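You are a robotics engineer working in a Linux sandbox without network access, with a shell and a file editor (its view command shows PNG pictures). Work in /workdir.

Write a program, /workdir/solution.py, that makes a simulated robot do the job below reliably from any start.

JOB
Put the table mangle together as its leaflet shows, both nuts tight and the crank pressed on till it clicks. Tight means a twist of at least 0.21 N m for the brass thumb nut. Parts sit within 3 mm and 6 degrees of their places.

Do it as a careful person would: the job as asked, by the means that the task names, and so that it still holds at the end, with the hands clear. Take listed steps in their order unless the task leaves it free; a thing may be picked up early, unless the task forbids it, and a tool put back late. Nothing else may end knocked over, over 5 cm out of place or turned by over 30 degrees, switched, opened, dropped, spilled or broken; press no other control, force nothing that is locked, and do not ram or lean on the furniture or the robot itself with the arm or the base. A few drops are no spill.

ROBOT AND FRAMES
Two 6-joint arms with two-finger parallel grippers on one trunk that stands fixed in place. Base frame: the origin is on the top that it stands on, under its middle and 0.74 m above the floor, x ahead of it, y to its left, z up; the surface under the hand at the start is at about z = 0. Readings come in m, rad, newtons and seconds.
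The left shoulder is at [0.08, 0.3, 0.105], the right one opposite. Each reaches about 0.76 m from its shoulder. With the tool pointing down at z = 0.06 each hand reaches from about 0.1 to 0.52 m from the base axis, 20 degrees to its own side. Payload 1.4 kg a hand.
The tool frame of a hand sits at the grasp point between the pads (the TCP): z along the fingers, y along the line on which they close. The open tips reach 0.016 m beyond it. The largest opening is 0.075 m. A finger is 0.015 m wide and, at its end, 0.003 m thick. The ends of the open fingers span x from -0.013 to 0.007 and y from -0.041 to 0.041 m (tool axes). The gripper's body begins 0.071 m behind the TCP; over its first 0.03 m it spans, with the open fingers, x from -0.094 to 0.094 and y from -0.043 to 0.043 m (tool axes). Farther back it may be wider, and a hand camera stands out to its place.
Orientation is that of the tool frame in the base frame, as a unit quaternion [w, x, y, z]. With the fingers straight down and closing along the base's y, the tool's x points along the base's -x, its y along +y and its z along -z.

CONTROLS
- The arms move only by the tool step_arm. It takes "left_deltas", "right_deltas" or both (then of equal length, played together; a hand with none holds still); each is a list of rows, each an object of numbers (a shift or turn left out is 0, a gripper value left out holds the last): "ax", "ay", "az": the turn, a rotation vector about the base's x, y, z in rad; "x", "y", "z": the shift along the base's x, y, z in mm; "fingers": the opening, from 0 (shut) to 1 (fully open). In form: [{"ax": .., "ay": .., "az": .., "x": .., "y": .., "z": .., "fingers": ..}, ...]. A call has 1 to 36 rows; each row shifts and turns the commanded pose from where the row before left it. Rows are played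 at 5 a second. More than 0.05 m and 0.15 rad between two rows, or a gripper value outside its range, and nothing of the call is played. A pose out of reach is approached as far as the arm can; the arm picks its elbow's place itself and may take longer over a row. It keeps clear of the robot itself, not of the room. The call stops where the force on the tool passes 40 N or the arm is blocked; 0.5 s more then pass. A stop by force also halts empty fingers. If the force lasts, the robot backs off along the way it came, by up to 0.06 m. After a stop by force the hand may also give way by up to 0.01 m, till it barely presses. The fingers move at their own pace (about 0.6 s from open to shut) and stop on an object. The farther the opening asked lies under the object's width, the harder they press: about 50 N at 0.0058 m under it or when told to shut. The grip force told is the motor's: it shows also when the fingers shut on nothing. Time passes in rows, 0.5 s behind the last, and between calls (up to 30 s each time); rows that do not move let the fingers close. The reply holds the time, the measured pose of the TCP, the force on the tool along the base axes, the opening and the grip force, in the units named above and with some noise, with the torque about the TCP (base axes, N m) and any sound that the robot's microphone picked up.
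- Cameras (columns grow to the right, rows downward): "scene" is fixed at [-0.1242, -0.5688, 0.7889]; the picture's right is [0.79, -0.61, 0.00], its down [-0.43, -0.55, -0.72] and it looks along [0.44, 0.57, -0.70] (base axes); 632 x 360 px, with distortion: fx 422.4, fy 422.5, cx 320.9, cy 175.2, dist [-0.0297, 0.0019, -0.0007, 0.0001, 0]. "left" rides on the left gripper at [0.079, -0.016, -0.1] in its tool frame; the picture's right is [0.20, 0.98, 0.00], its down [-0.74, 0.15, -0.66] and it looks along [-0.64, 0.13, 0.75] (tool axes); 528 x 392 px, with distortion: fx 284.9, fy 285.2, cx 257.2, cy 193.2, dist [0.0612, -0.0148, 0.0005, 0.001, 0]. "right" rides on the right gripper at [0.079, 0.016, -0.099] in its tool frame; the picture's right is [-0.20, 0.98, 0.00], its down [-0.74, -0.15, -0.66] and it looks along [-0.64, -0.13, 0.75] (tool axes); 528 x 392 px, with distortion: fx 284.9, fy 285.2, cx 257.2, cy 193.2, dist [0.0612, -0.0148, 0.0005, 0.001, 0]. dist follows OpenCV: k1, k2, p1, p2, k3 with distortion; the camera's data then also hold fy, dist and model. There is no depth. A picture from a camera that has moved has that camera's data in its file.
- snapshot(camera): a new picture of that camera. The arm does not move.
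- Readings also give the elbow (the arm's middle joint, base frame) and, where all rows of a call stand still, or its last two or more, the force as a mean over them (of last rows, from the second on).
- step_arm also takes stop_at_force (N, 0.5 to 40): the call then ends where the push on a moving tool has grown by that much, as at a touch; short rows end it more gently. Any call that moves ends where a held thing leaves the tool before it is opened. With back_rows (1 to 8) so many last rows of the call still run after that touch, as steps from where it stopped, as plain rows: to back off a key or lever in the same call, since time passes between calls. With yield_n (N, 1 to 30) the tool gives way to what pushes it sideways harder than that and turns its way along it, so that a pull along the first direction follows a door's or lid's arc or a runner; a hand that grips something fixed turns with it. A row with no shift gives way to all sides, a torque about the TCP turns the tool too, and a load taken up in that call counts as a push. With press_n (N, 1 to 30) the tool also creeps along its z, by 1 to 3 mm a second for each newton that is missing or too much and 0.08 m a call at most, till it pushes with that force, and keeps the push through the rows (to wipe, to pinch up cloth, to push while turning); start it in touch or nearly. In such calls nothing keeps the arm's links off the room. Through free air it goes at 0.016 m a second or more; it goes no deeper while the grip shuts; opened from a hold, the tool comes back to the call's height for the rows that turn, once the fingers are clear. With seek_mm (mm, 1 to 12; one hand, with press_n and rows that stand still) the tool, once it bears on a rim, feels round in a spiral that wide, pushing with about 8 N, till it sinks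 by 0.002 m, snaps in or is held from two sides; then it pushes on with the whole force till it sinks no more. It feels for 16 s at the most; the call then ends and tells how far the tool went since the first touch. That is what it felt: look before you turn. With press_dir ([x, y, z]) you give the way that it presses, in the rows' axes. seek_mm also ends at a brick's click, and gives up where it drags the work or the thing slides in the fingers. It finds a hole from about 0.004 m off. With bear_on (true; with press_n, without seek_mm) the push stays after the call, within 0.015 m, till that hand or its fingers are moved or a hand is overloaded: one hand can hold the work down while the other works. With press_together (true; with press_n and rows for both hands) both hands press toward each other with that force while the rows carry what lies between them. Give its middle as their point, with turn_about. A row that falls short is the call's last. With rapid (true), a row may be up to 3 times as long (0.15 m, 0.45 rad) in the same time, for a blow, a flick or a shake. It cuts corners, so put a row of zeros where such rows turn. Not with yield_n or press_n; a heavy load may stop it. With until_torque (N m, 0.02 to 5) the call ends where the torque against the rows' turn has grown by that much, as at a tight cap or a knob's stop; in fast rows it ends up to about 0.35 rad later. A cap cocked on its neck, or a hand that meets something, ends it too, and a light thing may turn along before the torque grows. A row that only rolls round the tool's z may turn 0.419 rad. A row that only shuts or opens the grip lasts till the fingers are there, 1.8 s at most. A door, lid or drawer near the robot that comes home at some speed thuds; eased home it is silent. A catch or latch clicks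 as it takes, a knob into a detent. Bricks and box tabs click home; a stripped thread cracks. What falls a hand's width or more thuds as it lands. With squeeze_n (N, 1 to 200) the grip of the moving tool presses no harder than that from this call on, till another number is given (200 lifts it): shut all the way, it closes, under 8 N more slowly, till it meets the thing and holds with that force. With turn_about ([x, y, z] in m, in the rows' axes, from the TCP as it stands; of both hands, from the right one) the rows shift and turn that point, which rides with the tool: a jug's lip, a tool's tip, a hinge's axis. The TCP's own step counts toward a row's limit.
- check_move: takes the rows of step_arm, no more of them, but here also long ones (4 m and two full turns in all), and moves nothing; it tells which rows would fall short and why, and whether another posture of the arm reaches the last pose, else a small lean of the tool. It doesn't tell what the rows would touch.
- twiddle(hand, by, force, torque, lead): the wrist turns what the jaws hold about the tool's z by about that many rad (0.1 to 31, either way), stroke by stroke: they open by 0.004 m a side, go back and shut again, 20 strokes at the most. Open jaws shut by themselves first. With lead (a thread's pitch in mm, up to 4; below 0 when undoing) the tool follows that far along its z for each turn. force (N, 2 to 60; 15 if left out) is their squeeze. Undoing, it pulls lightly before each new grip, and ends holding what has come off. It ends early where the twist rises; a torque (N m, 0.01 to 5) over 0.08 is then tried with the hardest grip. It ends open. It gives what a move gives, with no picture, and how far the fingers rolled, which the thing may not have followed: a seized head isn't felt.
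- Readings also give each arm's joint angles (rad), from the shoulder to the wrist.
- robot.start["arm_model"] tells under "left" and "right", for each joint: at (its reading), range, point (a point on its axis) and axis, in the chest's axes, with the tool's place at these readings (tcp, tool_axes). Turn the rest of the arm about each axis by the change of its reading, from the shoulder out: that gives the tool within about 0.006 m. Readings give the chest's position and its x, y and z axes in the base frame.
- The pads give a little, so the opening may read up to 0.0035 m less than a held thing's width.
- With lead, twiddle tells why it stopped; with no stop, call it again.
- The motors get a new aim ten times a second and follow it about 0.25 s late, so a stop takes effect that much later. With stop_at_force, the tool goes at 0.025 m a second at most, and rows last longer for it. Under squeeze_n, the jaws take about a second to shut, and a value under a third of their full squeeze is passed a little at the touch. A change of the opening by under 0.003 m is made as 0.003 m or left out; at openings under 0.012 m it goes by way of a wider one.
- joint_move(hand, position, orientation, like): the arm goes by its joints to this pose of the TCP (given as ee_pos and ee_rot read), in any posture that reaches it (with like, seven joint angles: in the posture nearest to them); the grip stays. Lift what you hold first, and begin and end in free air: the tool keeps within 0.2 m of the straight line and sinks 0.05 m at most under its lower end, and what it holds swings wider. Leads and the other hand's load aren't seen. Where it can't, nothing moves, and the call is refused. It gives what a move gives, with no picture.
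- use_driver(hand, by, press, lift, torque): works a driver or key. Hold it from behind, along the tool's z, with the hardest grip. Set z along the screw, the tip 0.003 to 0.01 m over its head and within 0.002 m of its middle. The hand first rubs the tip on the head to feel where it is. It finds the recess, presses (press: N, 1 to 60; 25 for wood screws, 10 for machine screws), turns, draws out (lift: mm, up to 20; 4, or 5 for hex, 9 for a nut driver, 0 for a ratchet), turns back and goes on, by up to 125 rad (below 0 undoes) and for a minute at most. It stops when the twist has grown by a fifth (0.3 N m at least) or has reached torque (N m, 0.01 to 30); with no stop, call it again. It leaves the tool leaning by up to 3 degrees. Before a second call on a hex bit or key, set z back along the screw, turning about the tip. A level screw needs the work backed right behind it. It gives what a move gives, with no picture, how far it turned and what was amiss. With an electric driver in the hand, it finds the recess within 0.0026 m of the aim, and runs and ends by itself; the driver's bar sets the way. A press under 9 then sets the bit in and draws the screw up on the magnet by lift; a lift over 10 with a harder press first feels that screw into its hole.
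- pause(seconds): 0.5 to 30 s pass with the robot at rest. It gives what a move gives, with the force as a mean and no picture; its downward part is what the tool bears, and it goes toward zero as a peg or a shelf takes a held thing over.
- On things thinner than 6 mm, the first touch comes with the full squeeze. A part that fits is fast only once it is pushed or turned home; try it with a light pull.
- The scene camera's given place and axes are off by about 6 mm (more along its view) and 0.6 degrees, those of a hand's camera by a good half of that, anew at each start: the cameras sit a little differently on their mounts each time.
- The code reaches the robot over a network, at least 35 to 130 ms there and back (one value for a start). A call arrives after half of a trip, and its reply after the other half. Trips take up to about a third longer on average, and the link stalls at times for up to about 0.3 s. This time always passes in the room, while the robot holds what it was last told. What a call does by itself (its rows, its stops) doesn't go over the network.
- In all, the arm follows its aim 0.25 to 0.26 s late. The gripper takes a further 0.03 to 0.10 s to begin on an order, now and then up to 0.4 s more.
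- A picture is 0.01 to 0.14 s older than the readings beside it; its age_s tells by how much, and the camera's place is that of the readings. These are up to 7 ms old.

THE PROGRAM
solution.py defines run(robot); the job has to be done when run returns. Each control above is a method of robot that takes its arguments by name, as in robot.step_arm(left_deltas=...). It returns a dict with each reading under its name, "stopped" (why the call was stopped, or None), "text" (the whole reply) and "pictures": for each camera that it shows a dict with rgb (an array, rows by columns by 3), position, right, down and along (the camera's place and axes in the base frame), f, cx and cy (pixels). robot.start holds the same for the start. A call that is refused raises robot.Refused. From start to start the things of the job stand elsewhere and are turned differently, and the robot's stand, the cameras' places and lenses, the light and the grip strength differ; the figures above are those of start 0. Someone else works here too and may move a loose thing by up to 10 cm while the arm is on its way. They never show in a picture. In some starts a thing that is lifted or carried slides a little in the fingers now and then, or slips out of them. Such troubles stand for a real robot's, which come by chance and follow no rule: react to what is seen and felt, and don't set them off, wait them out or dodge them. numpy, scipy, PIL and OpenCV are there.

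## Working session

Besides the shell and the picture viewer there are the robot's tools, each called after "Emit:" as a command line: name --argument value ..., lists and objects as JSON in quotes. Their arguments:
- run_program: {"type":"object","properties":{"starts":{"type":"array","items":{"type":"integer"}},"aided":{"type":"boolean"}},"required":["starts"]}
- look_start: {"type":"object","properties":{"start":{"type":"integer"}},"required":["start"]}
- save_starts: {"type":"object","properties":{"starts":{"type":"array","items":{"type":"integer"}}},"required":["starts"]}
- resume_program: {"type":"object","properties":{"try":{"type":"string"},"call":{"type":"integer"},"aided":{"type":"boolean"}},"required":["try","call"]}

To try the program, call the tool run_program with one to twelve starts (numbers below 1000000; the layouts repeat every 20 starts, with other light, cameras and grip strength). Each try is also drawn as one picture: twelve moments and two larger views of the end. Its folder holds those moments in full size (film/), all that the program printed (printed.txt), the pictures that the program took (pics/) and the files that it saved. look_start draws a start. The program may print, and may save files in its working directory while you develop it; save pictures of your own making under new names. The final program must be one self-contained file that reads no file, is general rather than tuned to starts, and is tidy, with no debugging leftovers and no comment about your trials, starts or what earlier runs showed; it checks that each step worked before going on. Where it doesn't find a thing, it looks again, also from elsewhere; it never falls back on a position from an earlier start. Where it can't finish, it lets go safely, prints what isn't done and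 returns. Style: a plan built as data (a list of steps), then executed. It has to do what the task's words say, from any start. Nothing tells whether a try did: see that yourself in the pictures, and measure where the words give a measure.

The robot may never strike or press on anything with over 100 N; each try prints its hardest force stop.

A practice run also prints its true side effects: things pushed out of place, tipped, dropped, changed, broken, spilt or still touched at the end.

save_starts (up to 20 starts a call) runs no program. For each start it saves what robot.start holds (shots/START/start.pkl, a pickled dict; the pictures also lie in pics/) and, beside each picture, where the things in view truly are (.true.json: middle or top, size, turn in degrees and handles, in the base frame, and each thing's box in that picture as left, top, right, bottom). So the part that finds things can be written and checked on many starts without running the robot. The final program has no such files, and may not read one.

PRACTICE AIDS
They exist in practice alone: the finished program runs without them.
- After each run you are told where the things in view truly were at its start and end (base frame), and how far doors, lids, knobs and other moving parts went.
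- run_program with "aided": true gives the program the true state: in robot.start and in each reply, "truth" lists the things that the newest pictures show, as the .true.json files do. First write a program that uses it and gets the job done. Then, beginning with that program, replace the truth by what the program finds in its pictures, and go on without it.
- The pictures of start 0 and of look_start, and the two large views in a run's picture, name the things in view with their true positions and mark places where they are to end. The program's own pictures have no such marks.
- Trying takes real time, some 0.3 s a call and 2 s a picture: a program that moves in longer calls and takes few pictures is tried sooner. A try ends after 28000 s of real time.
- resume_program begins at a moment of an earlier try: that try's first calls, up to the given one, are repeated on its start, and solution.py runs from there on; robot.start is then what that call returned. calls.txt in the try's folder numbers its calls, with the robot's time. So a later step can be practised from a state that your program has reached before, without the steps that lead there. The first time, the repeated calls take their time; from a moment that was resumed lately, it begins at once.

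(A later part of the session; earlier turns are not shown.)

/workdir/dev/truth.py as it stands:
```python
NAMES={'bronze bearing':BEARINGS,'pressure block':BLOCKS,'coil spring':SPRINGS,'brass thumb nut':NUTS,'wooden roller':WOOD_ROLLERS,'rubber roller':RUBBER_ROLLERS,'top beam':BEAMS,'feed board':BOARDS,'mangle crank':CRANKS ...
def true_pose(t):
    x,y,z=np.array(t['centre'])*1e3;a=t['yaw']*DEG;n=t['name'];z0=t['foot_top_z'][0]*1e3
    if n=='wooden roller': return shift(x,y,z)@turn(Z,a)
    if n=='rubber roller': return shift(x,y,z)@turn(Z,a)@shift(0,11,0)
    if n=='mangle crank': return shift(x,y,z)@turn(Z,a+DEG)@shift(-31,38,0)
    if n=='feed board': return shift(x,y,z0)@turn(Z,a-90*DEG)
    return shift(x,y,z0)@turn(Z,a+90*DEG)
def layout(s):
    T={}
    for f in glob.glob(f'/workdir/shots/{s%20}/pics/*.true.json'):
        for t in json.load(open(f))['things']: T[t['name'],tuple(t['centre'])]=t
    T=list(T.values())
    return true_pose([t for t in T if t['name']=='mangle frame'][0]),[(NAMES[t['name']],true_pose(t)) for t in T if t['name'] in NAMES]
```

```bash
cd /workdir; ls runs/028_start508 runs/028_start508/film runs/028_start508/scans | head -80; cat dev/ss.py dev/sf.py dev/ck.py; cat dev/harness.py dev/main.py
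```

```text
runs/028_start508:
calls.txt
ck_1.pkl
ck_10.pkl
ck_11.pkl
ck_12.pkl
ck_13.pkl
ck_14.pkl
ck_15.pkl
ck_16.pkl
ck_17.pkl
ck_18.pkl
ck_19.pkl
ck_2.pkl
ck_3.pkl
ck_4.pkl
ck_5.pkl
ck_6.pkl
ck_7.pkl
ck_8.pkl
ck_9.pkl
film
film.png
fits
log.txt
pics
printed.txt
scans
solution.py
stiff.txt

runs/028_start508/film:
00_0s.png
01_84s.png
02_150s.png
03_334s.png
04_660s.png
05_1016s.png
06_1283s.png
07_1753s.png
08_2408s.png
09_3121s.png
10_3466s.png
11_4001s.png

runs/028_start508/scans:
1019_0.pkl
101_0.pkl
1021_0.pkl
1023_0.pkl
1025_0.pkl
1044_0.pkl
1046_0.pkl
1048_0.pkl
104_0.pkl
1050_0.pkl
106_0.pkl
108_0.pkl
1092_0.pkl
110_0.pkl
1114_0.pkl
1116_0.pkl
1120_0.pkl
1122_0.pkl
1125_0.pkl
1128_0.pkl
112_0.pkl
1131_0.pkl
1135_0.pkl
1138_0.pkl
1141_0.pkl
1143_0.pkl
1148_0.pkl
1150_0.pkl
1152_0.pkl
1155_0.pkl
1157_0.pkl
1162_0.pkl
1165_0.pkl
1168_0.pkl
# ss.py run cols scale [n..] : the scan pictures
exec(open('/workdir/dev/lib.py').read())
run='/workdir/runs/'+sys.argv[1];cols,sc=int(sys.argv[2]),float(sys.argv[3]);ims=[]
fs=sorted(glob.glob(run+'/scans/*_0.pkl'),key=lambda f:int(f.split('/')[-1].split('_')[0]))
for f in fs:
    n=f.split('/')[-1].split('_')[0]
    if sys.argv[4:] and n not in sys.argv[4:]: continue
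    d=pickle.load(open(f,'rb'));im=canvas(Shot(d['pic']),sc);cv2.putText(im,n+d['hand'][0],(3,14),0,.5,(255,255,255));ims.append(im)
tile(ims,cols)
# sf.py run cols scale half n_name ... : show fits, cropped round the body
exec(open('/workdir/dev/lib.py').read())
def sol(k): return globals()[k] if isinstance(k,str) else fingers_solid(round(k,1))
def load(run,key):
    d=pickle.load(open(f'{run}/fits/{key}.pkl','rb'));pic=pickle.load(open(f"{run}/fits/{key.split(chr(95))[0]}.pic","rb"));shot=Shot(pic,pic.get("gains",1.0))
    return d,shot,sol(d['solid']),[(sol(k),T) for k,T in d['others']]
if __name__=='__main__':
  run=glob.glob('/workdir/runs/'+sys.argv[1]+'*')[0];cols,sc,half=int(sys.argv[2]),float(sys.argv[3]),int(sys.argv[4]);ims=[]
  for key in sys.argv[5:]:
    plain=key.endswith('-');key=key.rstrip('-')
    key=key if '_' in key else [f.split('/')[-1][:-4] for f in sorted(glob.glob(f'{run}/fits/{key}_*.pkl'),key=lambda f:'frame' in f)][0]
    d,shot,so,others=load(run,key);e=visible_edges(shot,so,d['pose'],others,3000)
    c=np.clip(shot.size-shot.project(apply(d['pose'],so.corners.mean(0))),half,shot.size-half) if half else None
    im=draw(shot,[] if plain else [e],sc,None if c is None else (*(c-half),*(c+half)))
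    cv2.putText(im,'%s %.2f'%(key,d['sup']),(3,14),0,.5,(255,255,255));ims.append(im)
  tile(ims,cols)
exec(open('/workdir/dev/fake.py').read())
def ck(run,k):
    j=Off.__new__(Off);j.robot=FakeRobot(int(run.split('start')[-1]));j.restore(f'/workdir/runs/{run}/ck_{k}.pkl');return j

# ---- development harness ----
import pickle,os,time,json,glob,traceback,types
np.set_printoptions(precision=2,suppress=True,linewidth=170)
LOG=open('log.txt','w')
def log(*a): print(*a,file=LOG,flush=True)
exec(open('/workdir/dev/truth.py').read())
class Counted:
    def __init__(s,robot,n=0): s.robot,s.n,s.start,s.Refused,s.clock,s.last=robot,n,robot.start,robot.Refused,0,None
    def __getattr__(s,name):
        def f(**kw):
            if s.__dict__.get('inject'):
                rows=[v for k,v in kw.items() if k.endswith('deltas')][0];rows[-3]['fingers']=s.inject;s.inject=None
            r=getattr(s.robot,name)(**kw);s.n+=1;s.clock=r.get('clock',s.clock);s.last=r
            extra=[l for l in r['text'].split('\n') if not l.startswith(('left_','right_','clock','chest','taken','left joints','right joints'))]
            if extra and name!='check_move': log('   #%d t%.0f'%(s.n,s.clock),'SAYS',extra)
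            return r
        return f
def short(T): v=as_motion(T);return '%s %s'%(np.round(v[:3],1),np.round(v[3:]/DEG,1))
class Dev:
    def note(s,tag,arm,tool):
        a=arm.placed();log('  #%d t%.0f'%(s.robot.n,s.robot.clock),tag,arm.name,'off',np.round(a[:3,3]-tool[:3,3],1),np.round(Rotation.from_matrix(a[:3,:3]@tool[:3,:3].T).as_rotvec()/DEG,1),'F',arm.force,'gap %.1f W %.2f'%(arm.gap,arm.weight))
    def save_rel(s,tag,part): log('  REL',tag,part.name,short(relative(s.frame,part)))
    def pick(s,part,hold):
        super().pick(part,hold);s.fresh=True
    def nudge(s,part):
        log('  NUDGE',part.name,short(part.placed()));super().nudge(part)
    def put_down(s,arm,hold):
        log('  PUT',arm.load.name,short(hold.pose),'lean %.0f'%(apart(hold.pose,hold.pose@hold.grasp.tool@arm.load.local)[1]/DEG));super().put_down(arm,hold)
    def play(s,arm,path,*a,**k):
        if arm.load is not None and s.__dict__.get('fresh') and arm.escape is None:
            s.fresh=False
            if len(path)>6 and DROPS.get(s.__dict__.get('step'),0)>RNG.uniform():
                DROPS[s.step]*=.2;n=min(int(RNG.integers(5,13)),len(path)-1);s.robot.inject=min(1,(arm.gap+14)/75);super().play(arm,path[:n],free=False)
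                log('  INJECTED',arm.load.name,short(arm.load.placed()));s.set_fingers(arm,0);raise Dropped('injected')
        super().play(arm,path,*a,**k);q=np.atleast_2d(path)[-1];T=link_poses(arm.parent.local,q)[-1]
        log('      play #%d'%s.robot.n,arm.name[0],len(np.atleast_2d(path)),'off',np.round(arm.placed()[:3,3]-T[:3,3],1),'dq',(arm.joints-q)/DEG,'push',arm.push.astype(int),'c',arm.bias/DEG,'w',arm.band/DEG,'F',arm.force,'W %.2f'%arm.weight)
        with open('stiff.txt','a') as f: print(arm.name,*solve_joints(arm_base(arm.name),arm.aim),*arm.motors(s.robot.last),*arm.force,*arm.torque,file=f)
    def set_fingers(s,arm,gap,**k):
        n=s.robot.n;super().set_fingers(arm,gap,**k);log('      fingers #%d'%s.robot.n,arm.name[0],'to %.0f: %.1f'%(gap,arm.gap),k,s.robot.last[arm.name+'_grip_force'],'LATE'*(s.robot.n>n+1))
    def snapshot(s,arm):
        shot=super().snapshot(arm);shot.n=s.robot.n;shot.pic=s.robot.last['pictures'][arm.name];shot.pic['gains']=np.median(arm.gains,0);return shot
    def noted(s,arm,shot,body,before,fit):
        if fit.count:
            log('    #%d'%shot.n,arm.name[0],body.name,'sup %.2f n %d'%(fit.support,fit.count),'fit',short(motion(fit.values)),'d %.0f'%np.linalg.norm(before[:3,3]))
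            os.makedirs('fits',exist_ok=True)
            sid=lambda so:([k for k,v in globals().items() if v is so]+[float(2*so.pieces[0].corners[0,1]+1.6) if isinstance(so.pieces[0],Hull) else 0])[0]
            pickle.dump(dict(solid=sid(body.solid),before=before,pose=before@motion(fit.values),others=[(sid(so),T) for so,T in s.in_sight(arm,body)],sup=fit.support,camera=arm.camera.placed(),hand=arm.name),open('fits/%d_%s.pkl'%(shot.n,body.name.split()[-1]),'wb'))
            if not os.path.exists('fits/%d.pic'%shot.n): pickle.dump(shot.pic,open('fits/%d.pic'%shot.n,'wb'))
    def report(s):
        log('   laundry',[z.corners[:12].mean(0) for z in s.soft_zones])
        for t in s.things: log('   thing',t.name,short(relative(s.frame,t)) if getattr(t,'seat',None) else short(t.placed()))
        for a in s.arms.values(): log('   arm',a.name,a.error[:6]/DEG,short(inverse(arm_base(a.name))@a.parent.local),'mount',short(inverse(camera_mount(a.name))@a.camera.local))
    def save(s,tag):
        names={id(v):k for k,v in globals().items() if isinstance(v,(Solid,Kind,type)) and (not isinstance(v,type) or v.__module__==Arm.__module__ or v in(Attitude,Grasp,Hold,Errand))};names.update({id(st.arguments[-1]):k for k,st in enumerate(PLAN) if st.arguments})
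        class P(pickle.Pickler):
            def persistent_id(p,o): return 'robot' if o is s.robot else names.get(id(o))
        with open('ck_%s.pkl'%tag,'wb') as f: P(f).dump((s.robot.n,s.__dict__))
        log('CHECKPOINT',tag,'call',s.robot.n,'t %.0f'%s.robot.clock)
    def restore(s,path):
        class U(pickle.Unpickler):
            def persistent_load(u,k): return s.robot if k=='robot' else PLAN[k].arguments[-1] if isinstance(k,int) else globals()[k]
        n,d=U(open(path,'rb')).load();s.__dict__.update(d);s.robot.n=n
        for p in [s.frame,*s.parts]: p.__dict__.setdefault('upset',False)
        for a in s.arms.values(): a.__dict__.setdefault('gains',[])
        s.__dict__.setdefault('soft_zones',[]);s.uneven=[u[:2] for u in s.uneven];s.attempt=0;s.finds=s.finds if isinstance(s.finds,dict) else {}
    def from_truth(s,start):
        F,parts=layout(start);s.zones=[leaflet_zone(F)];s.soft_zones=[laundry_zone([Shot(s.robot.start['pictures']['scene'],1.0)])];s.suppose(s.frame,None,F,sigmas((1,1,.05),(.02,.02,.7)));s.things=[s.frame]
        for k,T in parts:
            p=[p for p in s.parts if p.kind is k and p not in s.things][0];s.suppose(p,None,T,sigmas((2,2,1),(.3,.3,2)));s.things.append(p)
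        a,b=[t.local for t in s.things[1:] if t.kind.axis[1]];R=a.copy();R[:3,3]=(a[:3,3]+b[:3,3])/2*(1,1,0);s.rest.local=R;s.things.append(s.rest)
    def strayed(s,body,fit): log('    STRAYED',body.name,'%.2f'%fit.support,short(motion(fit.values)))
    def matched(s,kind,rest,pose,full,contrast):
        if full>.4: log('       match',kind.name,rest,short(pose),'full %.2f contrast %.2f'%(full,contrast))
    def tried(s,kind,pose,support,bonus): log('       tried',kind.name,short(pose),'sup %.2f bonus %.2f'%(support,bonus))
    def picture(s,arm,shot,*a):
        if hasattr(shot,'n') and not os.path.exists('scans/%d_0.pkl'%shot.n):
            os.makedirs('scans',exist_ok=True)
            pickle.dump(dict(pic=shot.pic,hand=arm.name,camera=arm.camera.placed(),link={h:a.link for h,a in s.arms.items()},arms={h:(a.error,a.parent.local,a.camera.local,a.gap) for h,a in s.arms.items()},things=[(t.name,t.placed()) for t in s.things if t not in a]),open('scans/%d_0.pkl'%shot.n,'wb'))
        return super().picture(arm,shot,*a)
    def sightings(s,pic,*a):
        t=time.process_time();r=super().sightings(pic,*a)
        log('   SIGHT #%d'%getattr(pic.shot,'n',0),'%.1fs'%(time.process_time()-t),[(x.kind.name,'%.2f'%x.worth,tuple(int(v) for v in x.pose[:3,3])) for x in r]);return r
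    def agreed_poses(s,pics,part,*a):
        t=time.process_time();r=super().agreed_poses(pics,part,*a)
        log('   AGREED',[getattr(p.shot,'n',0) for p in pics],part.name,'%.1fs'%(time.process_time()-t),[short(x) for x in r]);return r
    def against_truth(s,start):
        F,parts=layout(start);G=min((s.frame.placed(),s.frame.placed()@turn(Z,math.pi)),key=lambda T:apart(T,F)[1]);out=['frame %.0f/%.1f'%(apart(G,F)[0],apart(G,F)[1]/DEG)]
        for p in s.parts:
            if p not in s.things: out.append('MISSING '+p.name);continue
            if p.seat: continue
            P=F@inverse(G)@p.placed();e=[apart(P,p.kind.nearest(T,P)) for k,T in parts if k is p.kind]
            d,a=min(e) if e else (0,0);log('   TRUTH',p.name,'%.1f %.1f'%(d,a/DEG),short(P))
            if d>6 or a>8*DEG: out.append('%s %.0f/%.0f'%(p.name,d,a/DEG))
        return out
PLAN=build_plan();PARTS=[st.arguments[0] for st in PLAN if st.action is Assembler.fit]
def start_number(): return int(os.getcwd().split('start')[-1].split('_')[0])
def _planned(s,cost,grasps,stops,count,poses,pick,place):
    tilt=lambda h:'held' if h.pose is None else '%.0f/%.2f'%(np.degrees(np.arccos(-(h.pose@h.grasp.tool)[2,2])),h.arm.room(h.joints).min())
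    s.last_plan='%.1f %s %s w%.0f pick %s seat %s'%(cost,''.join('LR'[g//count] if k%2==0 else '~'*int(g!=grasps[k-1]) for k,g in enumerate(grasps)),[tuple(int(v) for v in poses[k][:3,3]) for k in stops],place.grasp.width,tilt(pick),tilt(place));s.last_place=place;log('  PLAN',s.last_plan)
Dev.planned=_planned
class J(Dev,Assembler): pass
def run(robot):
    j=J(Counted(robot),PARTS) if not RESUME else J.__new__(J);first=0
    if RESUME: j.robot=Counted(robot);j.restore(RESUME[0]);first=RESUME[1];PATCH(j)
    import builtins
    def say(*a): log('TROUBLE #%d'%j.robot.n,*a,'\n',traceback.format_exc(limit=-3))
    globals()['print']=lambda *a,**k:builtins.print(*a,**k) if k else say(*a)
    try:
        for k,step in enumerate(PLAN[:LAST]):
            if k<first: continue
            j.step=k;log('STEP',k,step.title,'#%d t%.0f'%(j.robot.n,j.robot.clock))
            if not carry_out(j,step): builtins.print('FAILED',step.title);break
            j.save(str(k+1))
            if k==3: r=j.against_truth(start_number());log(r)
        else: builtins.print('DONE')
        carry_out(j,Step('withdraw',Assembler.withdraw))
    except Exception: log(traceback.format_exc());builtins.print('CRASH',traceback.format_exc(limit=-1))
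    j.report()
DROPS={};RNG=np.random.default_rng(start_number());RESUME=None;LAST=99
def PATCH(j): pass
```

```bash
cd /workdir; export OMP_NUM_THREADS=1; python3 dev/ss.py 028_start508 3 0.9 1114 1116 1120 1294 1296 1298; cp v/a.png v/b.png; python3 dev/ss.py 028_start512 3 0.9 1085 1087 1105 1108 1110 1212; ls runs/028_start512/scans | sort -n | awk -F_ '$1>1080 && $1<1115' | tr '\n' ' '
```

```text
1085_0.pkl 1087_0.pkl 1090_0.pkl 1092_0.pkl 1095_0.pkl 1100_0.pkl 1103_0.pkl 1105_0.pkl 1108_0.pkl 1110_0.pkl 1112_0.pkl 1114_0.pkl 
```

View /workdir/v/b.png

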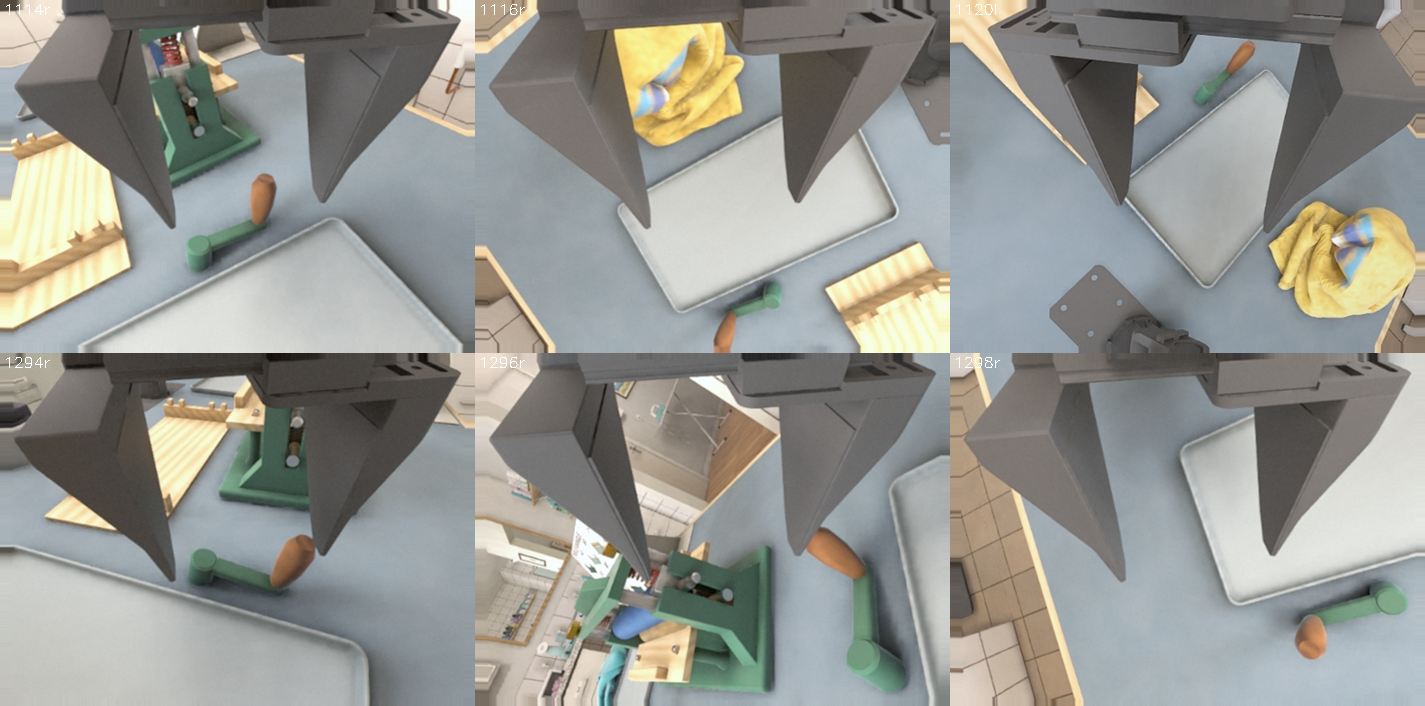

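View /workdir/v/a.png

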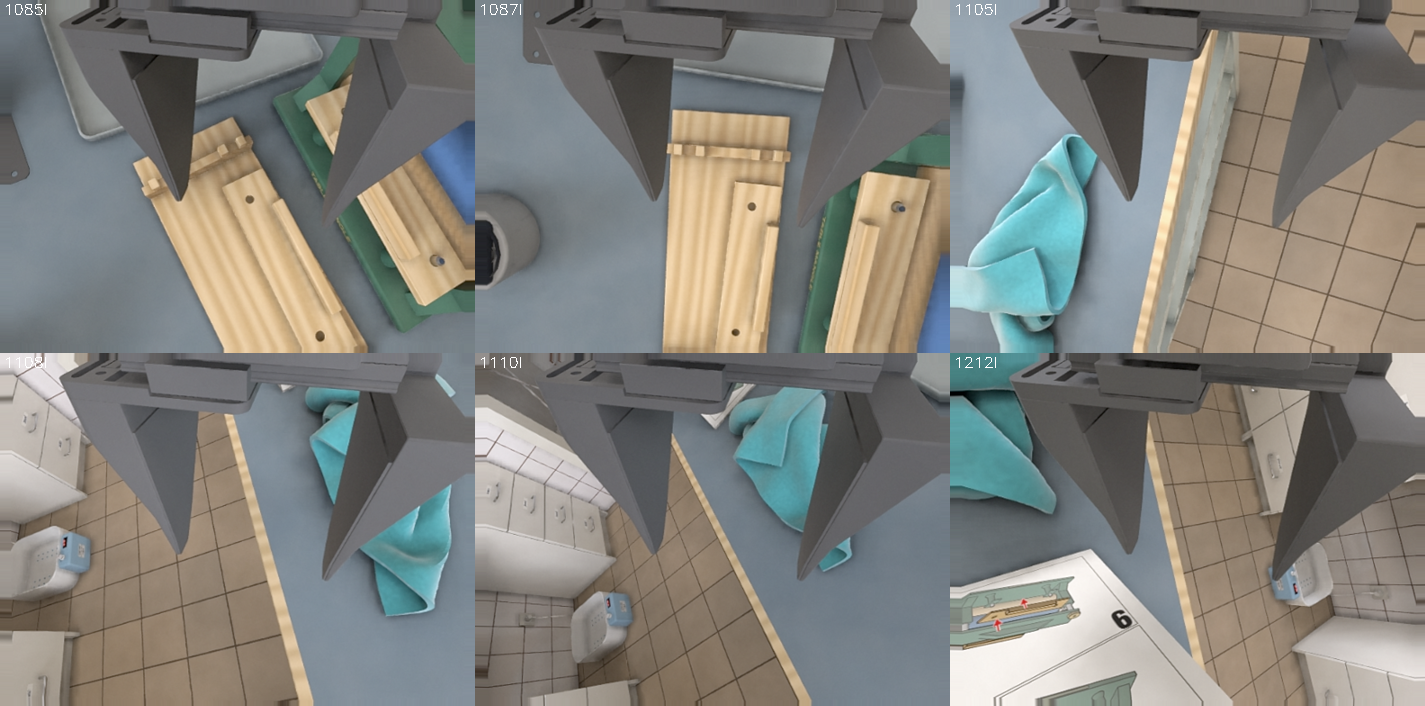

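```bash
cd /workdir; awk '/AGREED \[1212/{on=1} on' runs/028_start505/log.txt | head -40 | cut -c1-200; grep -n "CRANK\|HANDLE\|^BOARD\|^REST\|^LADEN" -A1 src/20_models.py | head -50
```

```text
   AGREED [1212, 1216, 1218] crank 8.7s ['[ 425.7 -141.5   21.1] [ -2.    8.6 -12.1]']
    #1218 r crank sup 0.67 n 248 fit [ 0.4 -0.8 -1.5] [-0.3 -0.4  0.1] d 245
  PLAN 2.0 RR [(212, -19, 16)] w22 pick 22/0.58 seat 33/0.39
      fingers #1219 r to 24: 24.1 {} 0.1 
      play #1220 r 13 off [ 0.3 -0.3 -0.2] dq [ 0.08  0.39 -0.57  0.56  0.4   0.37] push [-1  1 -1  1 -1 -1] c [-0.1  -0.37  0.54 -0.76 -0.17 -0.64] w [0.1  0.34 0.27 0.22 0.26 0.28] F [0.4 0.4 0.7] W
    #1221 r frame sup 0.00 n 3 fit [0. 0. 0.] [0. 0. 0.] d 282
    #1221 r crank sup 0.53 n 214 fit [ 1.  -1.1 -0.8] [ 0.  -0.4 -0.7] d 135
      play #1222 r 3 off [0.3 0.2 3.9] dq [ 0.02 -0.27 -0.45  0.53  0.03  0.01] push [-1 -1  1 -1 -1 -1] c [-0.08 -0.24  0.66 -0.9  -0.16 -0.63] w [0.1  0.32 0.28 0.23 0.26 0.28] F [-0.7  0.1  0. ] W 
    #1223 r crank sup 0.49 n 204 fit [ 0.1 -0.   0.2] [-0.1 -0.1 -0.2] d 125
      play #1224 r 3 off [-0.4 -0.4 -0.4] dq [-0.01  0.09 -0.08  0.19  0.03 -0.03] push [-1  1  1 -1 -1 -1] c [-0.08 -0.27  0.67 -0.96 -0.16 -0.64] w [0.1  0.31 0.28 0.24 0.26 0.28] F [0.6 0.2 1.2] W 
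    #1225 r crank sup 0.40 n 180 fit [-0.3 -0.1  1. ] [ 0.1  0.5 -0. ] d 109
      play #1226 r 1 off [0.5 0.3 0.5] dq [ 0.05 -0.08  0.04 -0.17  0.07 -0.09] push [-1 -1  1 -1 -1 -1] c [-0.07 -0.25  0.67 -0.92 -0.19 -0.64] w [0.1  0.31 0.28 0.24 0.26 0.28] F [3.6 1.9 0.3] W 0.0
      fingers #1227 r to 0: 8.4 {'squeeze_n': 200} 54.2 
      play #1228 r 9 off [ 0.3  0.1 -2.1] dq [-0.01  0.44 -0.23  0.12 -0.03 -0.01] push [-1 -1 -1  1 -1 -1] c [-0.08 -0.33  0.68 -0.91 -0.19 -0.64] w [0.1  0.32 0.29 0.24 0.26 0.28] F [-0.6 -0.3 -2.3]
    #1229 r frame sup 0.00 n 7 fit [0. 0. 0.] [0. 0. 0.] d 281
    STRAYED crank 0.61 [-0.6  0.3 10.9] [0.4 2.3 0.4]
    #1229 r crank sup 0.61 n 116 fit [-0.6  0.3 10.9] [0.4 2.3 0.4] d 109
TROUBLE #1229 fit the crank: no way to bring the crank to its place 
 Traceback (most recent call last):
  File "solution.py", line 2562, in fit
    self.confirm(part, part.seat is None and self.insert(self.bring(part, seat), seat))
                                                         ~~~~~~~~~~^^^^^^^^^^^^
  File "solution.py", line 2539, in bring
    pick, place, final = self.plan_moves(part, seat)
                         ~~~~~~~~~~~~~~~^^^^^^^^^^^^
  File "solution.py", line 2446, in plan_moves
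    raise Hemmed(f"no way to bring the {part.name} to its place")
<run_path>.Hemmed: no way to bring the crank to its place

TROUBLE #1229 fit the crank: no way to bring the crank to its place 
 Traceback (most recent call last):
  File "solution.py", line 2562, in fit
    self.confirm(part, part.seat is None and self.insert(self.bring(part, seat), seat))
                                                         ~~~~~~~~~~^^^^^^^^^^^^
  File "solution.py", line 2539, in bring
    pick, place, final = self.plan_moves(part, seat)
                         ~~~~~~~~~~~~~~~^^^^^^^^^^^^
  File "solution.py", line 2446, in plan_moves
    raise Hemmed(f"no way to bring the {part.name} to its place")
<run_path>.Hemmed: no way to bring the crank to its place
11:HANDLE = np.array([62.0, -55, 0])
12-BOTH = (-1, 1)
--
82:FRAME, REST, BEAM, BOARD, CRANK = frame_solid(), rest_solid(), beam_solid(), board_solid(), crank_solid()
83-BEARING = Solid(notched(0, 24, "bronze"), 1.3)
--
89:LADEN_REST = Solid(REST.pieces + [piece.moved(shift(-CRADLE_X, 0, CRADLE_Z)) for piece in WOOD_ROLLER.pieces], 4)
```

```bash
cd /workdir; cat dev/drop.py dev/fake.py; cat src/70_robot.py
```

```text
# offline: can a dropped part be brought to its seat?  drop.py steps count [seed]
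exec(open('/workdir/dev/fake.py').read())
STEPS=[('bR',BEARINGS,bearing_seat(-1)),('bL',BEARINGS,bearing_seat(1)),('wood',WOOD_ROLLERS,roller_seat(WOOD_Z)),('rub',RUBBER_ROLLERS,roller_seat(RUBBER_Z)),('pR',BLOCKS,block_seat(-1)),('pL',BLOCKS,block_seat(1)),
 ('sR',SPRINGS,spring_seat(-1)),('sL',SPRINGS,spring_seat(1)),('beam',BEAMS,beam_seat()),('nR',NUTS,nut_seat(-1)),('nL',NUTS,nut_seat(1)),('fF',BOARDS,board_seat(-1)),('fB',BOARDS,board_seat(1)),('crank',CRANKS,crank_seat())]
def dropped(name,r,n):
    g=np.random.default_rng(n);s=int(g.integers(20));j=offline(s)
    for a in j.arms.values():
        idx=np.r_[a.parent.slots,a.slots[:6]];v=0.8*g.multivariate_normal(np.zeros(12),j.belief.covariance[np.ix_(idx,idx)]);a.parent.local=a.parent.local@motion(v[:6]);a.error[:6]=v[6:]
    for nm,kind,seat in STEPS:
        parts=[t for t in j.things if getattr(t,'kind',None) is kind and t.seat is None]
        if not parts: 
            if nm==name: return None
            continue
        part=parts[0]
        if nm==name: break
        part.local=j.frame.placed()@seat.pose;part.seat=seat
    a,b=part.middle,apply(j.frame.placed(),seat.pose[:3,3]);others=[t for t in j.things if t is not part]
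    for _ in range(200):
        p=a+g.uniform(0,1)*(b-a)+g.normal(0,35,3);base=shift(*p[:2])@turn(Z,g.uniform(0,6.28) if kind.size<150 else heading(part.local)+g.normal(0,.4))@kind.rests[r]
        for z in (0,6,14):
            T=shift(z=z+.05)@base;pts=apply(T,kind.load)
            if all(t.solid.distance(apply(inverse(t.placed()),pts)).min()>0 for t in others) and (z>0 or abs(apply(inverse(j.rest.local),pts)/(63,165,1e9)).max(1).min()>1):
                if z==0 or any(t.solid.distance(apply(inverse(t.placed()),apply(T,kind.middle)*(1,1,0)+(z-.3)*Z))<0 for t in others):
                    part.local=T@motion(g.normal(size=6)*sigmas(.3,1));part.upset=True;return j,part,seat,s,z
if __name__=='__main__' and sys.argv[1:]:
  for name in sys.argv[1].split(','):
    name,_,rs=name.partition(':');kind=[k for n,k,_ in STEPS if n==name][0]
    for r in map(int,rs) if rs else range(len(kind.rests)):
        ok=[];t=time.time()
        for n in range(int(sys.argv[2])):
            d=dropped(name,r,n)
            if d is None: continue
            j,part,seat,s,z=d;j.attempt=6
            try: j.plan_moves(part,seat);ok.append(j.last_plan.split()[1])
            except Trouble:
                picks=sum(len(lifting_holds(j.space(a,(part,),parked=True),kind,dict(enumerate(kind.grasps)),part.placed())) for a in j.arms.values())
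                try: j.plan_nudge(part);ok.append('nudge');continue
                except Trouble: pass
                ok.append('NO%d(%s z%d%s)'%(n,'pick' if not picks else 'chain',z,' %.0f,%.0f'%tuple(apply(inverse(j.frame.placed()),part.middle)[:2]) if not picks else ''))
        print(name,r,'%.0f%% %.1fs'%(100*np.mean([not o.startswith('NO') for o in ok]),(time.time()-t)/len(ok)),' '.join(ok),flush=True)
exec(open('/workdir/dev/lib.py').read());import os;os.chdir('/tmp');exec(open('/workdir/dev/harness.py').read());os.chdir('/workdir')
class FakeRobot:
    Refused=RuntimeError;n=0;clock=0
    def __init__(s,start): s.start=pickle.load(open(f'/workdir/shots/{start%20}/start.pkl','rb'))
class Off(Dev,Assembler):
    def travel(s,arm,joints,*a,**k): arm.link=joints-arm.offsets
def offline(start):
    j=Off(FakeRobot(start),PARTS);j.from_truth(start)
    for a in j.arms.values(): a.link=PARKED[a.name].copy()
    return j


# ----------------------------------------------------------------------------
# Moving and looking
# ----------------------------------------------------------------------------

PARKED = {hand: np.array([0.95 * side, -0.45, 1.0, 1.35, 0, 0]) for hand, side in SIDE.items()}
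GOOD_FIT, FRAME_FIT, REST_FIT = 0.3, 0.42, 0.38
CLUTTER = 60.0


class Blocked(Trouble):
    """There is no clear way, and nothing has moved."""


class Hemmed(Trouble):
    """No hand can take a part as it lies and bring it to its place."""


class Dropped(Trouble):
    """The part has left the fingers."""


class Station:
    """The robot, and all that is known of the table before it."""

    def __init__(self, robot, kinds):
        self.robot, self.belief = robot, Belief()
        self.arms = {hand: Arm(hand, self.belief, robot.start) for hand in SIDE}
        self.frame, *self.parts = [self.belief.add(Part(kind), np.zeros(6)) for kind in (FRAMES, *kinds)]
        self.things, self.zones, self.soft_zones, self.clicks, self.attempt = [], [], [], 0, 0

    def other(self, arm):
        return self.arms["left" if arm.name == "right" else "right"]

    def space(self, arm, without=(), parked=False, coming=()):
        """An arm's free space with the other one parked, or as it is and in the postures to come."""
        other = self.other(arm)
        placed = [(thing.solid, thing.placed()) for thing in self.things if thing is not arm.load and thing not in without]
        zones = self.zones + self.soft_zones * (self.attempt < 6)
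        return Space(arm, placed, zones, other, PARKED[other.name] if parked else [other.joints, *coming])

    def call(self, control, **arguments):
        reply = getattr(self.robot, control)(**arguments)
        for arm in self.arms.values():
            arm.read(reply)
        self.clicks += "click" in reply["text"] or "snap" in reply["text"]
        return reply

    def play(self, arm, path, fingers=None, free=True, leads=0.0, **options):
        """Go along a path of joint angles; `free` tells that nothing is touched on the way."""
        path = np.atleast_2d(path)
        if (arm.room(path) < -0.35).any():
            raise Trouble("a pose is out of the arm's reach")
        start = arm.joints
        for first in range(0, len(path), 36):
            piece, piece_leads = path[first:first + 36], np.broadcast_to(leads, path.shape)[first:first + 36]
            rows = arm.rows(piece, fingers, piece_leads)
            if len(piece) > 1:
                arm.link = piece[-2] - arm.offsets
            try:
                reply = self.call("step_arm", **{arm.name + "_deltas": rows}, **options)
            except self.robot.Refused as refusal:
                self.call("pause", seconds=0.5)
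                arm.lose_aim()
                raise Trouble(str(refusal)) from None
            if reply["stopped"]:
                arm.aim = link_poses(arm_base(arm.name), arm.motor_joints)[-1]
                raise (Dropped if "left the tool" in reply["stopped"] else Trouble)(reply["stopped"])
            if "out of reach" in reply["text"]:
                arm.lose_aim()
                free = False
        arm.travelled(np.abs(np.diff([start, *path], axis=0)).sum(0).max())
        moved = np.abs(path - start).max(0) * LEVER > 0.2
        if free and moved.any():
            arm.learn_drive(moved)

    def straight(self, arm, tool, step=8.0, **options):
        """Move the tool along a straight line, by so many mm a row."""
        start = arm.placed()
        distance, angle = apart(start, tool)
        count = int(max(distance, 250 * angle) / step) + 1
        self.play(arm, arm.solve(np.array([blend(start, tool, (k + 1) / count) for k in range(count)])), **options)

    def settle(self, arm, tool, tolerance=0.6, tries=5, loose=Z):
        """Correct what friction leaves of a move, mainly across the loose way; tells how far off the tool still is."""
        for attempt in range(tries + 1):
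            error = (arm.placed() - tool)[:3, 3]
            off = math.hypot(np.linalg.norm(error - 0.65 * (error @ loose) * loose), 40 * apart(arm.placed(), tool)[1])
            if off < tolerance or attempt == tries:
                return off
            self.straight(arm, tool)

    def travel(self, arm, joints, fingers=None, space=None):
        """Go through free air to a posture, with the fingers narrowed before or widened after."""
        if fingers is not None and fingers < arm.gap - 3:
            self.set_fingers(arm, fingers)
        space, load = space or self.space(arm), arm.burden
        route = next(filter(None, (space.route(arm.joints, joints, arm.gap, load, margin) for margin in (16, 8, 4))), None)
        if route is None:
            raise Blocked("no clear way")
        self.play(arm, joint_path(arm, arm.joints, route, 1.0 if load is None else 0.6))
        tool = link_poses(arm.parent.local, joints)[-1]
        if self.settle(arm, tool, 2.5, 2) > (6 if arm.room(joints) > 0.03 else 10):
            arm.lose_aim()
        if self.settle(arm, tool, 6, 2) > 12:
            raise Trouble("the arm did not get where it was sent")
        if fingers is not None and fingers > arm.gap + 3:
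            self.set_fingers(arm, fingers)

    def park(self, arm):
        if np.abs(arm.joints - PARKED[arm.name]).max() > 0.15:
            self.travel(arm, PARKED[arm.name])

    def make_room(self, arm):
        """Take the other arm out of an arm's way, if it can get by."""
        with suppress(Blocked):
            self.park(self.other(arm))

    def set_fingers(self, arm, gap, **options):
        """Open or shut the fingers, and give them more time if they have neither got there nor met anything."""
        gap = float(np.clip(gap, 0, FULL_GAP))
        reply = self.call("step_arm", **{arm.name + "_deltas": [{"fingers": gap / FULL_GAP}, {}]}, **options)
        if abs(arm.gap - gap) > 3 and reply[arm.name + "_grip_force"] < 4:
            self.call("pause", seconds=0.8)

    def snapshot(self, arm):
        picture = self.robot.snapshot(camera=arm.name)["pictures"][arm.name]
        arm.gains.append(whitening(picture))
        shot = Shot(picture, np.median(arm.gains, 0))
        arm.follow(solve_joints(arm_base(arm.name), shot.read @ inverse(camera_mount(arm.name))))
        return shot

    def in_sight(self, arm, without=None):
        """The solids that can hide something from an arm's camera, with their poses in it."""
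        back, other = inverse(arm.camera.placed()), self.other(arm)
        solids = [(body.solid, body) for body in (arm, other, *self.things) if body is not without]
        return [(solid, back @ body.placed()) for solid, body in (*solids, (OWN_PALM, arm), (WRIST, other))]

    def suppose(self, part, parent, pose, sigma):
        self.belief.assume(part, parent, pose)
        self.belief.widen(part, part.wobble(sigma))

    def measure(self, arm, shot, body):
        """Fit a body to a picture and, if it is there, learn from that. Tells whether it was."""
        pose, slope = relative(arm.camera, body), self.belief.slope(arm.camera, body)
        extents, spans, rough = body.solid.extents, body.solid.spans, 0.2 if body is self.frame or body is arm else 0.6
        line = pose[:3, :3].T @ apply(pose, body.solid.marks.mean(0))
        noise = np.diag(np.square([0.2] * 3 + list(rough * 1.3 / spans)))
        noise[:3, :3] += np.outer(line, line) * (rough / np.median(extents)) ** 2
        prior = slope @ self.belief.covariance @ slope.T + noise + np.diag(np.square([0.4] * 3 + list(0.4 / spans)))
        least, fair = (FRAME_FIT, 0.48) if body is self.frame else (GOOD_FIT, 0.58)
        others = self.in_sight(arm, body)
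        fit = best_fit(shot, body.solid, pose, prior, others, least + 0.1)
        if body is not arm and fit.support < fair and fit.count >= FEW_EDGES:
            wide = best_fit(shot, body.solid, pose, prior + body.straying(), others, fair + 0.1)
            if wide.support > max(fit.support + 0.15, 0.5) and wide.support * wide.count > max(20, 1.25 * fit.support * fit.count):
                fit, prior = wide, prior + body.straying()
                self.belief.widen(body, body.straying())
                self.strayed(body, wide)
        self.noted(arm, shot, body, pose, fit)
        if fit.support < least or fit.count < FEW_EDGES:
            return False
        soften = np.linalg.inv(np.eye(6) + 0.5 * fit.information @ noise)
        evidence = (fit.information + np.linalg.inv(prior)) @ fit.values
        self.belief.learn(slope, 0.5 * soften @ fit.information, 0.5 * soften @ evidence)
        return True

    def look(self, arm, *bodies):
        """Take a picture and measure the frame and the bodies in it; tells whether all of these were there."""
        shot = self.snapshot(arm)
        if self.frame not in bodies:
            self.measure(arm, shot, self.frame)
        return all([self.measure(arm, shot, body) for body in bodies])

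    def take_view(self, arm, joints, points, worth, hiding, coming=()):
        """Go to the best of some postures for seeing points; worth(rows, eyes, shown) rates some of them."""
        cameras, other = link_poses(arm.parent.local, joints)[-1] @ arm.camera.local, self.other(arm)
        backs = np.linalg.inv(cameras)
        seen = apply(backs, points)
        shown = unhidden(arm.name, seen)

        def ranked(rows):
            effort = 0.05 * np.abs(joints[rows] - arm.joints).sum(1)
            return rows[np.argsort(effort - worth(rows, cameras[rows, :3, 3], shown[rows]))]

        solids = [(thing.solid, thing.placed()) for thing in (*hiding, other)] + [(WRIST, other.placed())]
        space, order, clear = self.space(arm, coming=coming), ranked(np.arange(len(joints))), []
        for first in range(0, len(order), 80):
            batch = order[first:first + 80]
            clear += list(batch[space.clearance(joints[batch], FULL_GAP, floor=CLUTTER) > 18][:7])
            if len(clear) > 50:
                break
        for k in clear:
            shown[k] &= unblocked([(solid, backs[k] @ pose) for solid, pose in solids], seen[k])
        for k in ranked(np.array(clear, int))[:6]:
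            with suppress(Blocked):
                self.travel(arm, joints[k], FULL_GAP, space)
                return True
        return False

    def view(self, arm, body, unlike=(), coming=(), overhead=False):
        """Take the camera to where it learns most about a body, in a posture unlike the given ones."""
        pose, marks = body.placed(), body.solid.marks
        doubt, middle = self.belief.doubt(None if body is self.frame else self.frame, body), apply(pose, marks.mean(0))
        joints = viewpoints(arm, middle, (160, 210, 270, 340))
        novelty = np.zeros(len(joints))
        if len(unlike):
            novelty = np.linalg.norm((joints[:, None] - unlike) * (1.5, 1, 1, 1, 1, 0.5), axis=2).min(1).clip(0, 1.4)

        def worth(rows, eyes, shown):
            steepness = np.minimum(unit(eyes - middle)[:, 2], 0.8)
            return (2 * sharpness(doubt, marks, apply(inverse(pose), eyes), shown) + 0.8 * novelty[rows]
                    + 2 * shown.mean(1) + 6 * overhead * (steepness + shown.mean(1)))

        hiding = [thing for thing in self.things if thing is not body]
        return self.take_view(arm, joints, apply(pose, marks), worth, hiding, coming)

    def inspect(self, arm, body, unlike=()):
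        """Look at a body from a good place; tells whether it was there."""
        return self.view(arm, body, unlike) and self.look(arm, body)

    def calibrate_camera(self, arm):
        """Find how the camera sits on its mount from the fingers in its pictures."""
        for gap in (25, 50, FULL_GAP):
            self.set_fingers(arm, gap)
            self.measure(arm, self.snapshot(arm), arm)

    def calibrate_arms(self):
        """Find each arm's errors from the frame, seen with the wrist in unlike postures."""
        for arm in self.arms.values():
            self.park(self.other(arm))
            taken, good = [arm.joints], 0
            while good < 5:
                good += self.inspect(arm, self.frame, taken)
                taken.append(arm.joints)
                if len(taken) > 12:
                    raise Trouble("the frame cannot be made out")
```

```bash
cd /workdir; sed -n 13,89p src/20_models.py; export OMP_NUM_THREADS=1; python3 dev/sf.py 028_start505 3 1.2 0 1218_crank 1221_crank 1223_crank 1225_crank 1229_crank 1229_crank-
```

```text
def frame_solid():
    top, bead = BASE_TOP, 6.5
    a, b = 77.7 - bead, 145.1 - bead
    pieces = [box((-a, a), (-b, b), (0, top), "green", True)]
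    for s in BOTH:
        pieces += [Rod((s * a, -b, 8.9), (s * a, b, 8.9), bead, "green", True),
                   Rod((-a, s * b, 8.9), (a, s * b, 8.9), bead, "green", True),
                   box((-14.5, 14.5), (s * 112.3, s * 135.6), (top, 49), "green"),
                   Rod((-s * STUD_X, s * POST_Y, PILLAR_TOP), (-s * STUD_X, s * POST_Y, STUD_TOP), 2.7, "steel")]
        for t in BOTH:
            pillar, pin = np.array([t * STUD_X, s * POST_Y, 0]), np.array([t * PIN_X, s * PIN_Y, 0])
            pieces += [box((t * 14.5, t * 30.5), (s * 112.3, s * 135.6), (top, POST_TOP), "green"),
                       box((t * 6.7, t * 14.5), (s * 112.3, s * 115.4), (49, POST_TOP), "green"),
                       box((t * 6.7, t * 14.5), (s * 132.5, s * 135.6), (49, POST_TOP), "green"),
                       prism([(t * 30.5, top), (t * 56, top), (t * 30.5, 47)], (s * 112.3, s * 135.6), "green"),
                       Rod(pillar + POST_TOP * Z, pillar + PILLAR_TOP * Z, 6.1, "steel"),
                       box((t * 32.1, t * 71.7), (s * 66.25, s * 83.75), (62.5, SHELF_TOP), "green"),
                       Rod(pin + SHELF_TOP * Z, pin + (PIN_TOP - 2) * Z, 3.7, "steel", True),
                       Rod(pin + (PIN_TOP - 2) * Z, pin + PIN_TOP * Z, 2.9, "steel"),
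                       Rod(pin + top * Z, pin + 62.5 * Z, 6.85, "green", True)]
    return Solid(pieces, 3.5)


def notched(plain, open_side, colour):
    """A slide block from its plain face to the face with the shaft's notch."""
    deep = math.copysign(6.3, open_side - plain)
    floor, knee = open_side - deep, open_side - 0.62 * deep
    pieces = [box((-13.5, 13.5), (-7.5, 7.5), (plain, floor), colour)]
    for t in BOTH:
        pieces += [prism([(t * 13.5, floor), (t * 13.5, knee), (t * 4.7, knee), (t * 1.6, floor)], (-7.5, 7.5), colour),
                   prism([(t * 13.5, knee), (t * 13.5, open_side), (t * 6.3, open_side), (t * 4.7, knee)],
                         (-7.5, 7.5), colour)]
    return pieces


def roller_solid(colour, right_end, stub=()):
    return Solid([Rod(-110 * Y, 110 * Y, 22, colour), Rod(110 * Y, 140 * Y, 5.6, "steel"),
                  Rod(-110 * Y, -right_end * Y, 5.6, "steel"), *stub], 3)


def beam_solid():
    rib = Hull([(x, s * y, z) for x in (-6.8, 6.8) for s in BOTH for y, z in ((84, 10), (45, 32))], "green")
    holes = [bore((-s * STUD_X, s * POST_Y, 10), Z, 3.5) for s in BOTH]
    return Solid([box((-30, 30), (-138, 138), (0, 10), "green"), rib, *holes], 3)


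def board_solid():
    holes = [bore((-4, s * PIN_Y, 8), Z, 4.5) for s in BOTH]
    return Solid([box((-25, 25), (-100, 100), (0, 8), "wood"), box((13.5, 25), (-60, 60), (8, 22), "wood"), *holes], 2.5)


def crank_solid():
    """The origin is the mouth of the bore, which opens toward y; the arm points along x."""
    ys = np.linspace(24, 76.5, 14)
    radii = np.interp((ys[1:] + ys[:-1]) / 2, (24, 40, 56, 68, 76.5), (7.3, 9.8, 11, 10.6, 6))
    handle = [Rod((62, -start, 0), (62, -end, 0), radius, "handle", blended=end < ys[-1])
              for start, end, radius in zip(ys, ys[1:], radii)]
    return Solid([Rod(0 * Y, -24 * Y, 11, "green"), box((0, 68), (-15.2, -24), (-6, 6), "green"),
                  bore(0 * Y, Y, 4.6), *handle], 1.8)


def rest_solid():
    rails = [box((-58.4, 58.4), (s * 119.2, s * 128.7), (6, 26), "wood") for s in BOTH]
    lugs = [box((x - 3.8, x + 3.8), (s * 119.2, s * 128.7), (26, 36), "wood") for s in BOTH for x in (-49, -27, 27, 49)]
    return Solid([box((-62.7, 62.7), (-165, 165), (5.3, 6), "wood"), *rails, *lugs], 4)


FRAME, REST, BEAM, BOARD, CRANK = frame_solid(), rest_solid(), beam_solid(), board_solid(), crank_solid()
BEARING = Solid(notched(0, 24, "bronze"), 1.3)
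BLOCK = Solid(notched(26.5, 0, "white") + [Rod(26.5 * Z, 35.8 * Z, 4.5, "white", True), Rod(35.8 * Z, 38 * Z, 3.1, "white")], 1.3)
SPRING = Solid([Rod(0.1 * Z, 25.9 * Z, 8.0, "red")], 1.0, outlined=True)
NUT = Solid([Rod(6 * Z, 16 * Z, 14, "brass"), Rod(0 * Z, 6 * Z, 7, "brass"), bore(16 * Z, Z, 3)], 1.5)
WOOD_ROLLER = roller_solid("wood", 140)
RUBBER_ROLLER = roller_solid("blue", 146, [Rod(-146 * Y, -162 * Y, 4, "steel")])
LADEN_REST = Solid(REST.pieces + [piece.moved(shift(-CRADLE_X, 0, CRADLE_Z)) for piece in WOOD_ROLLER.pieces], 4)
```

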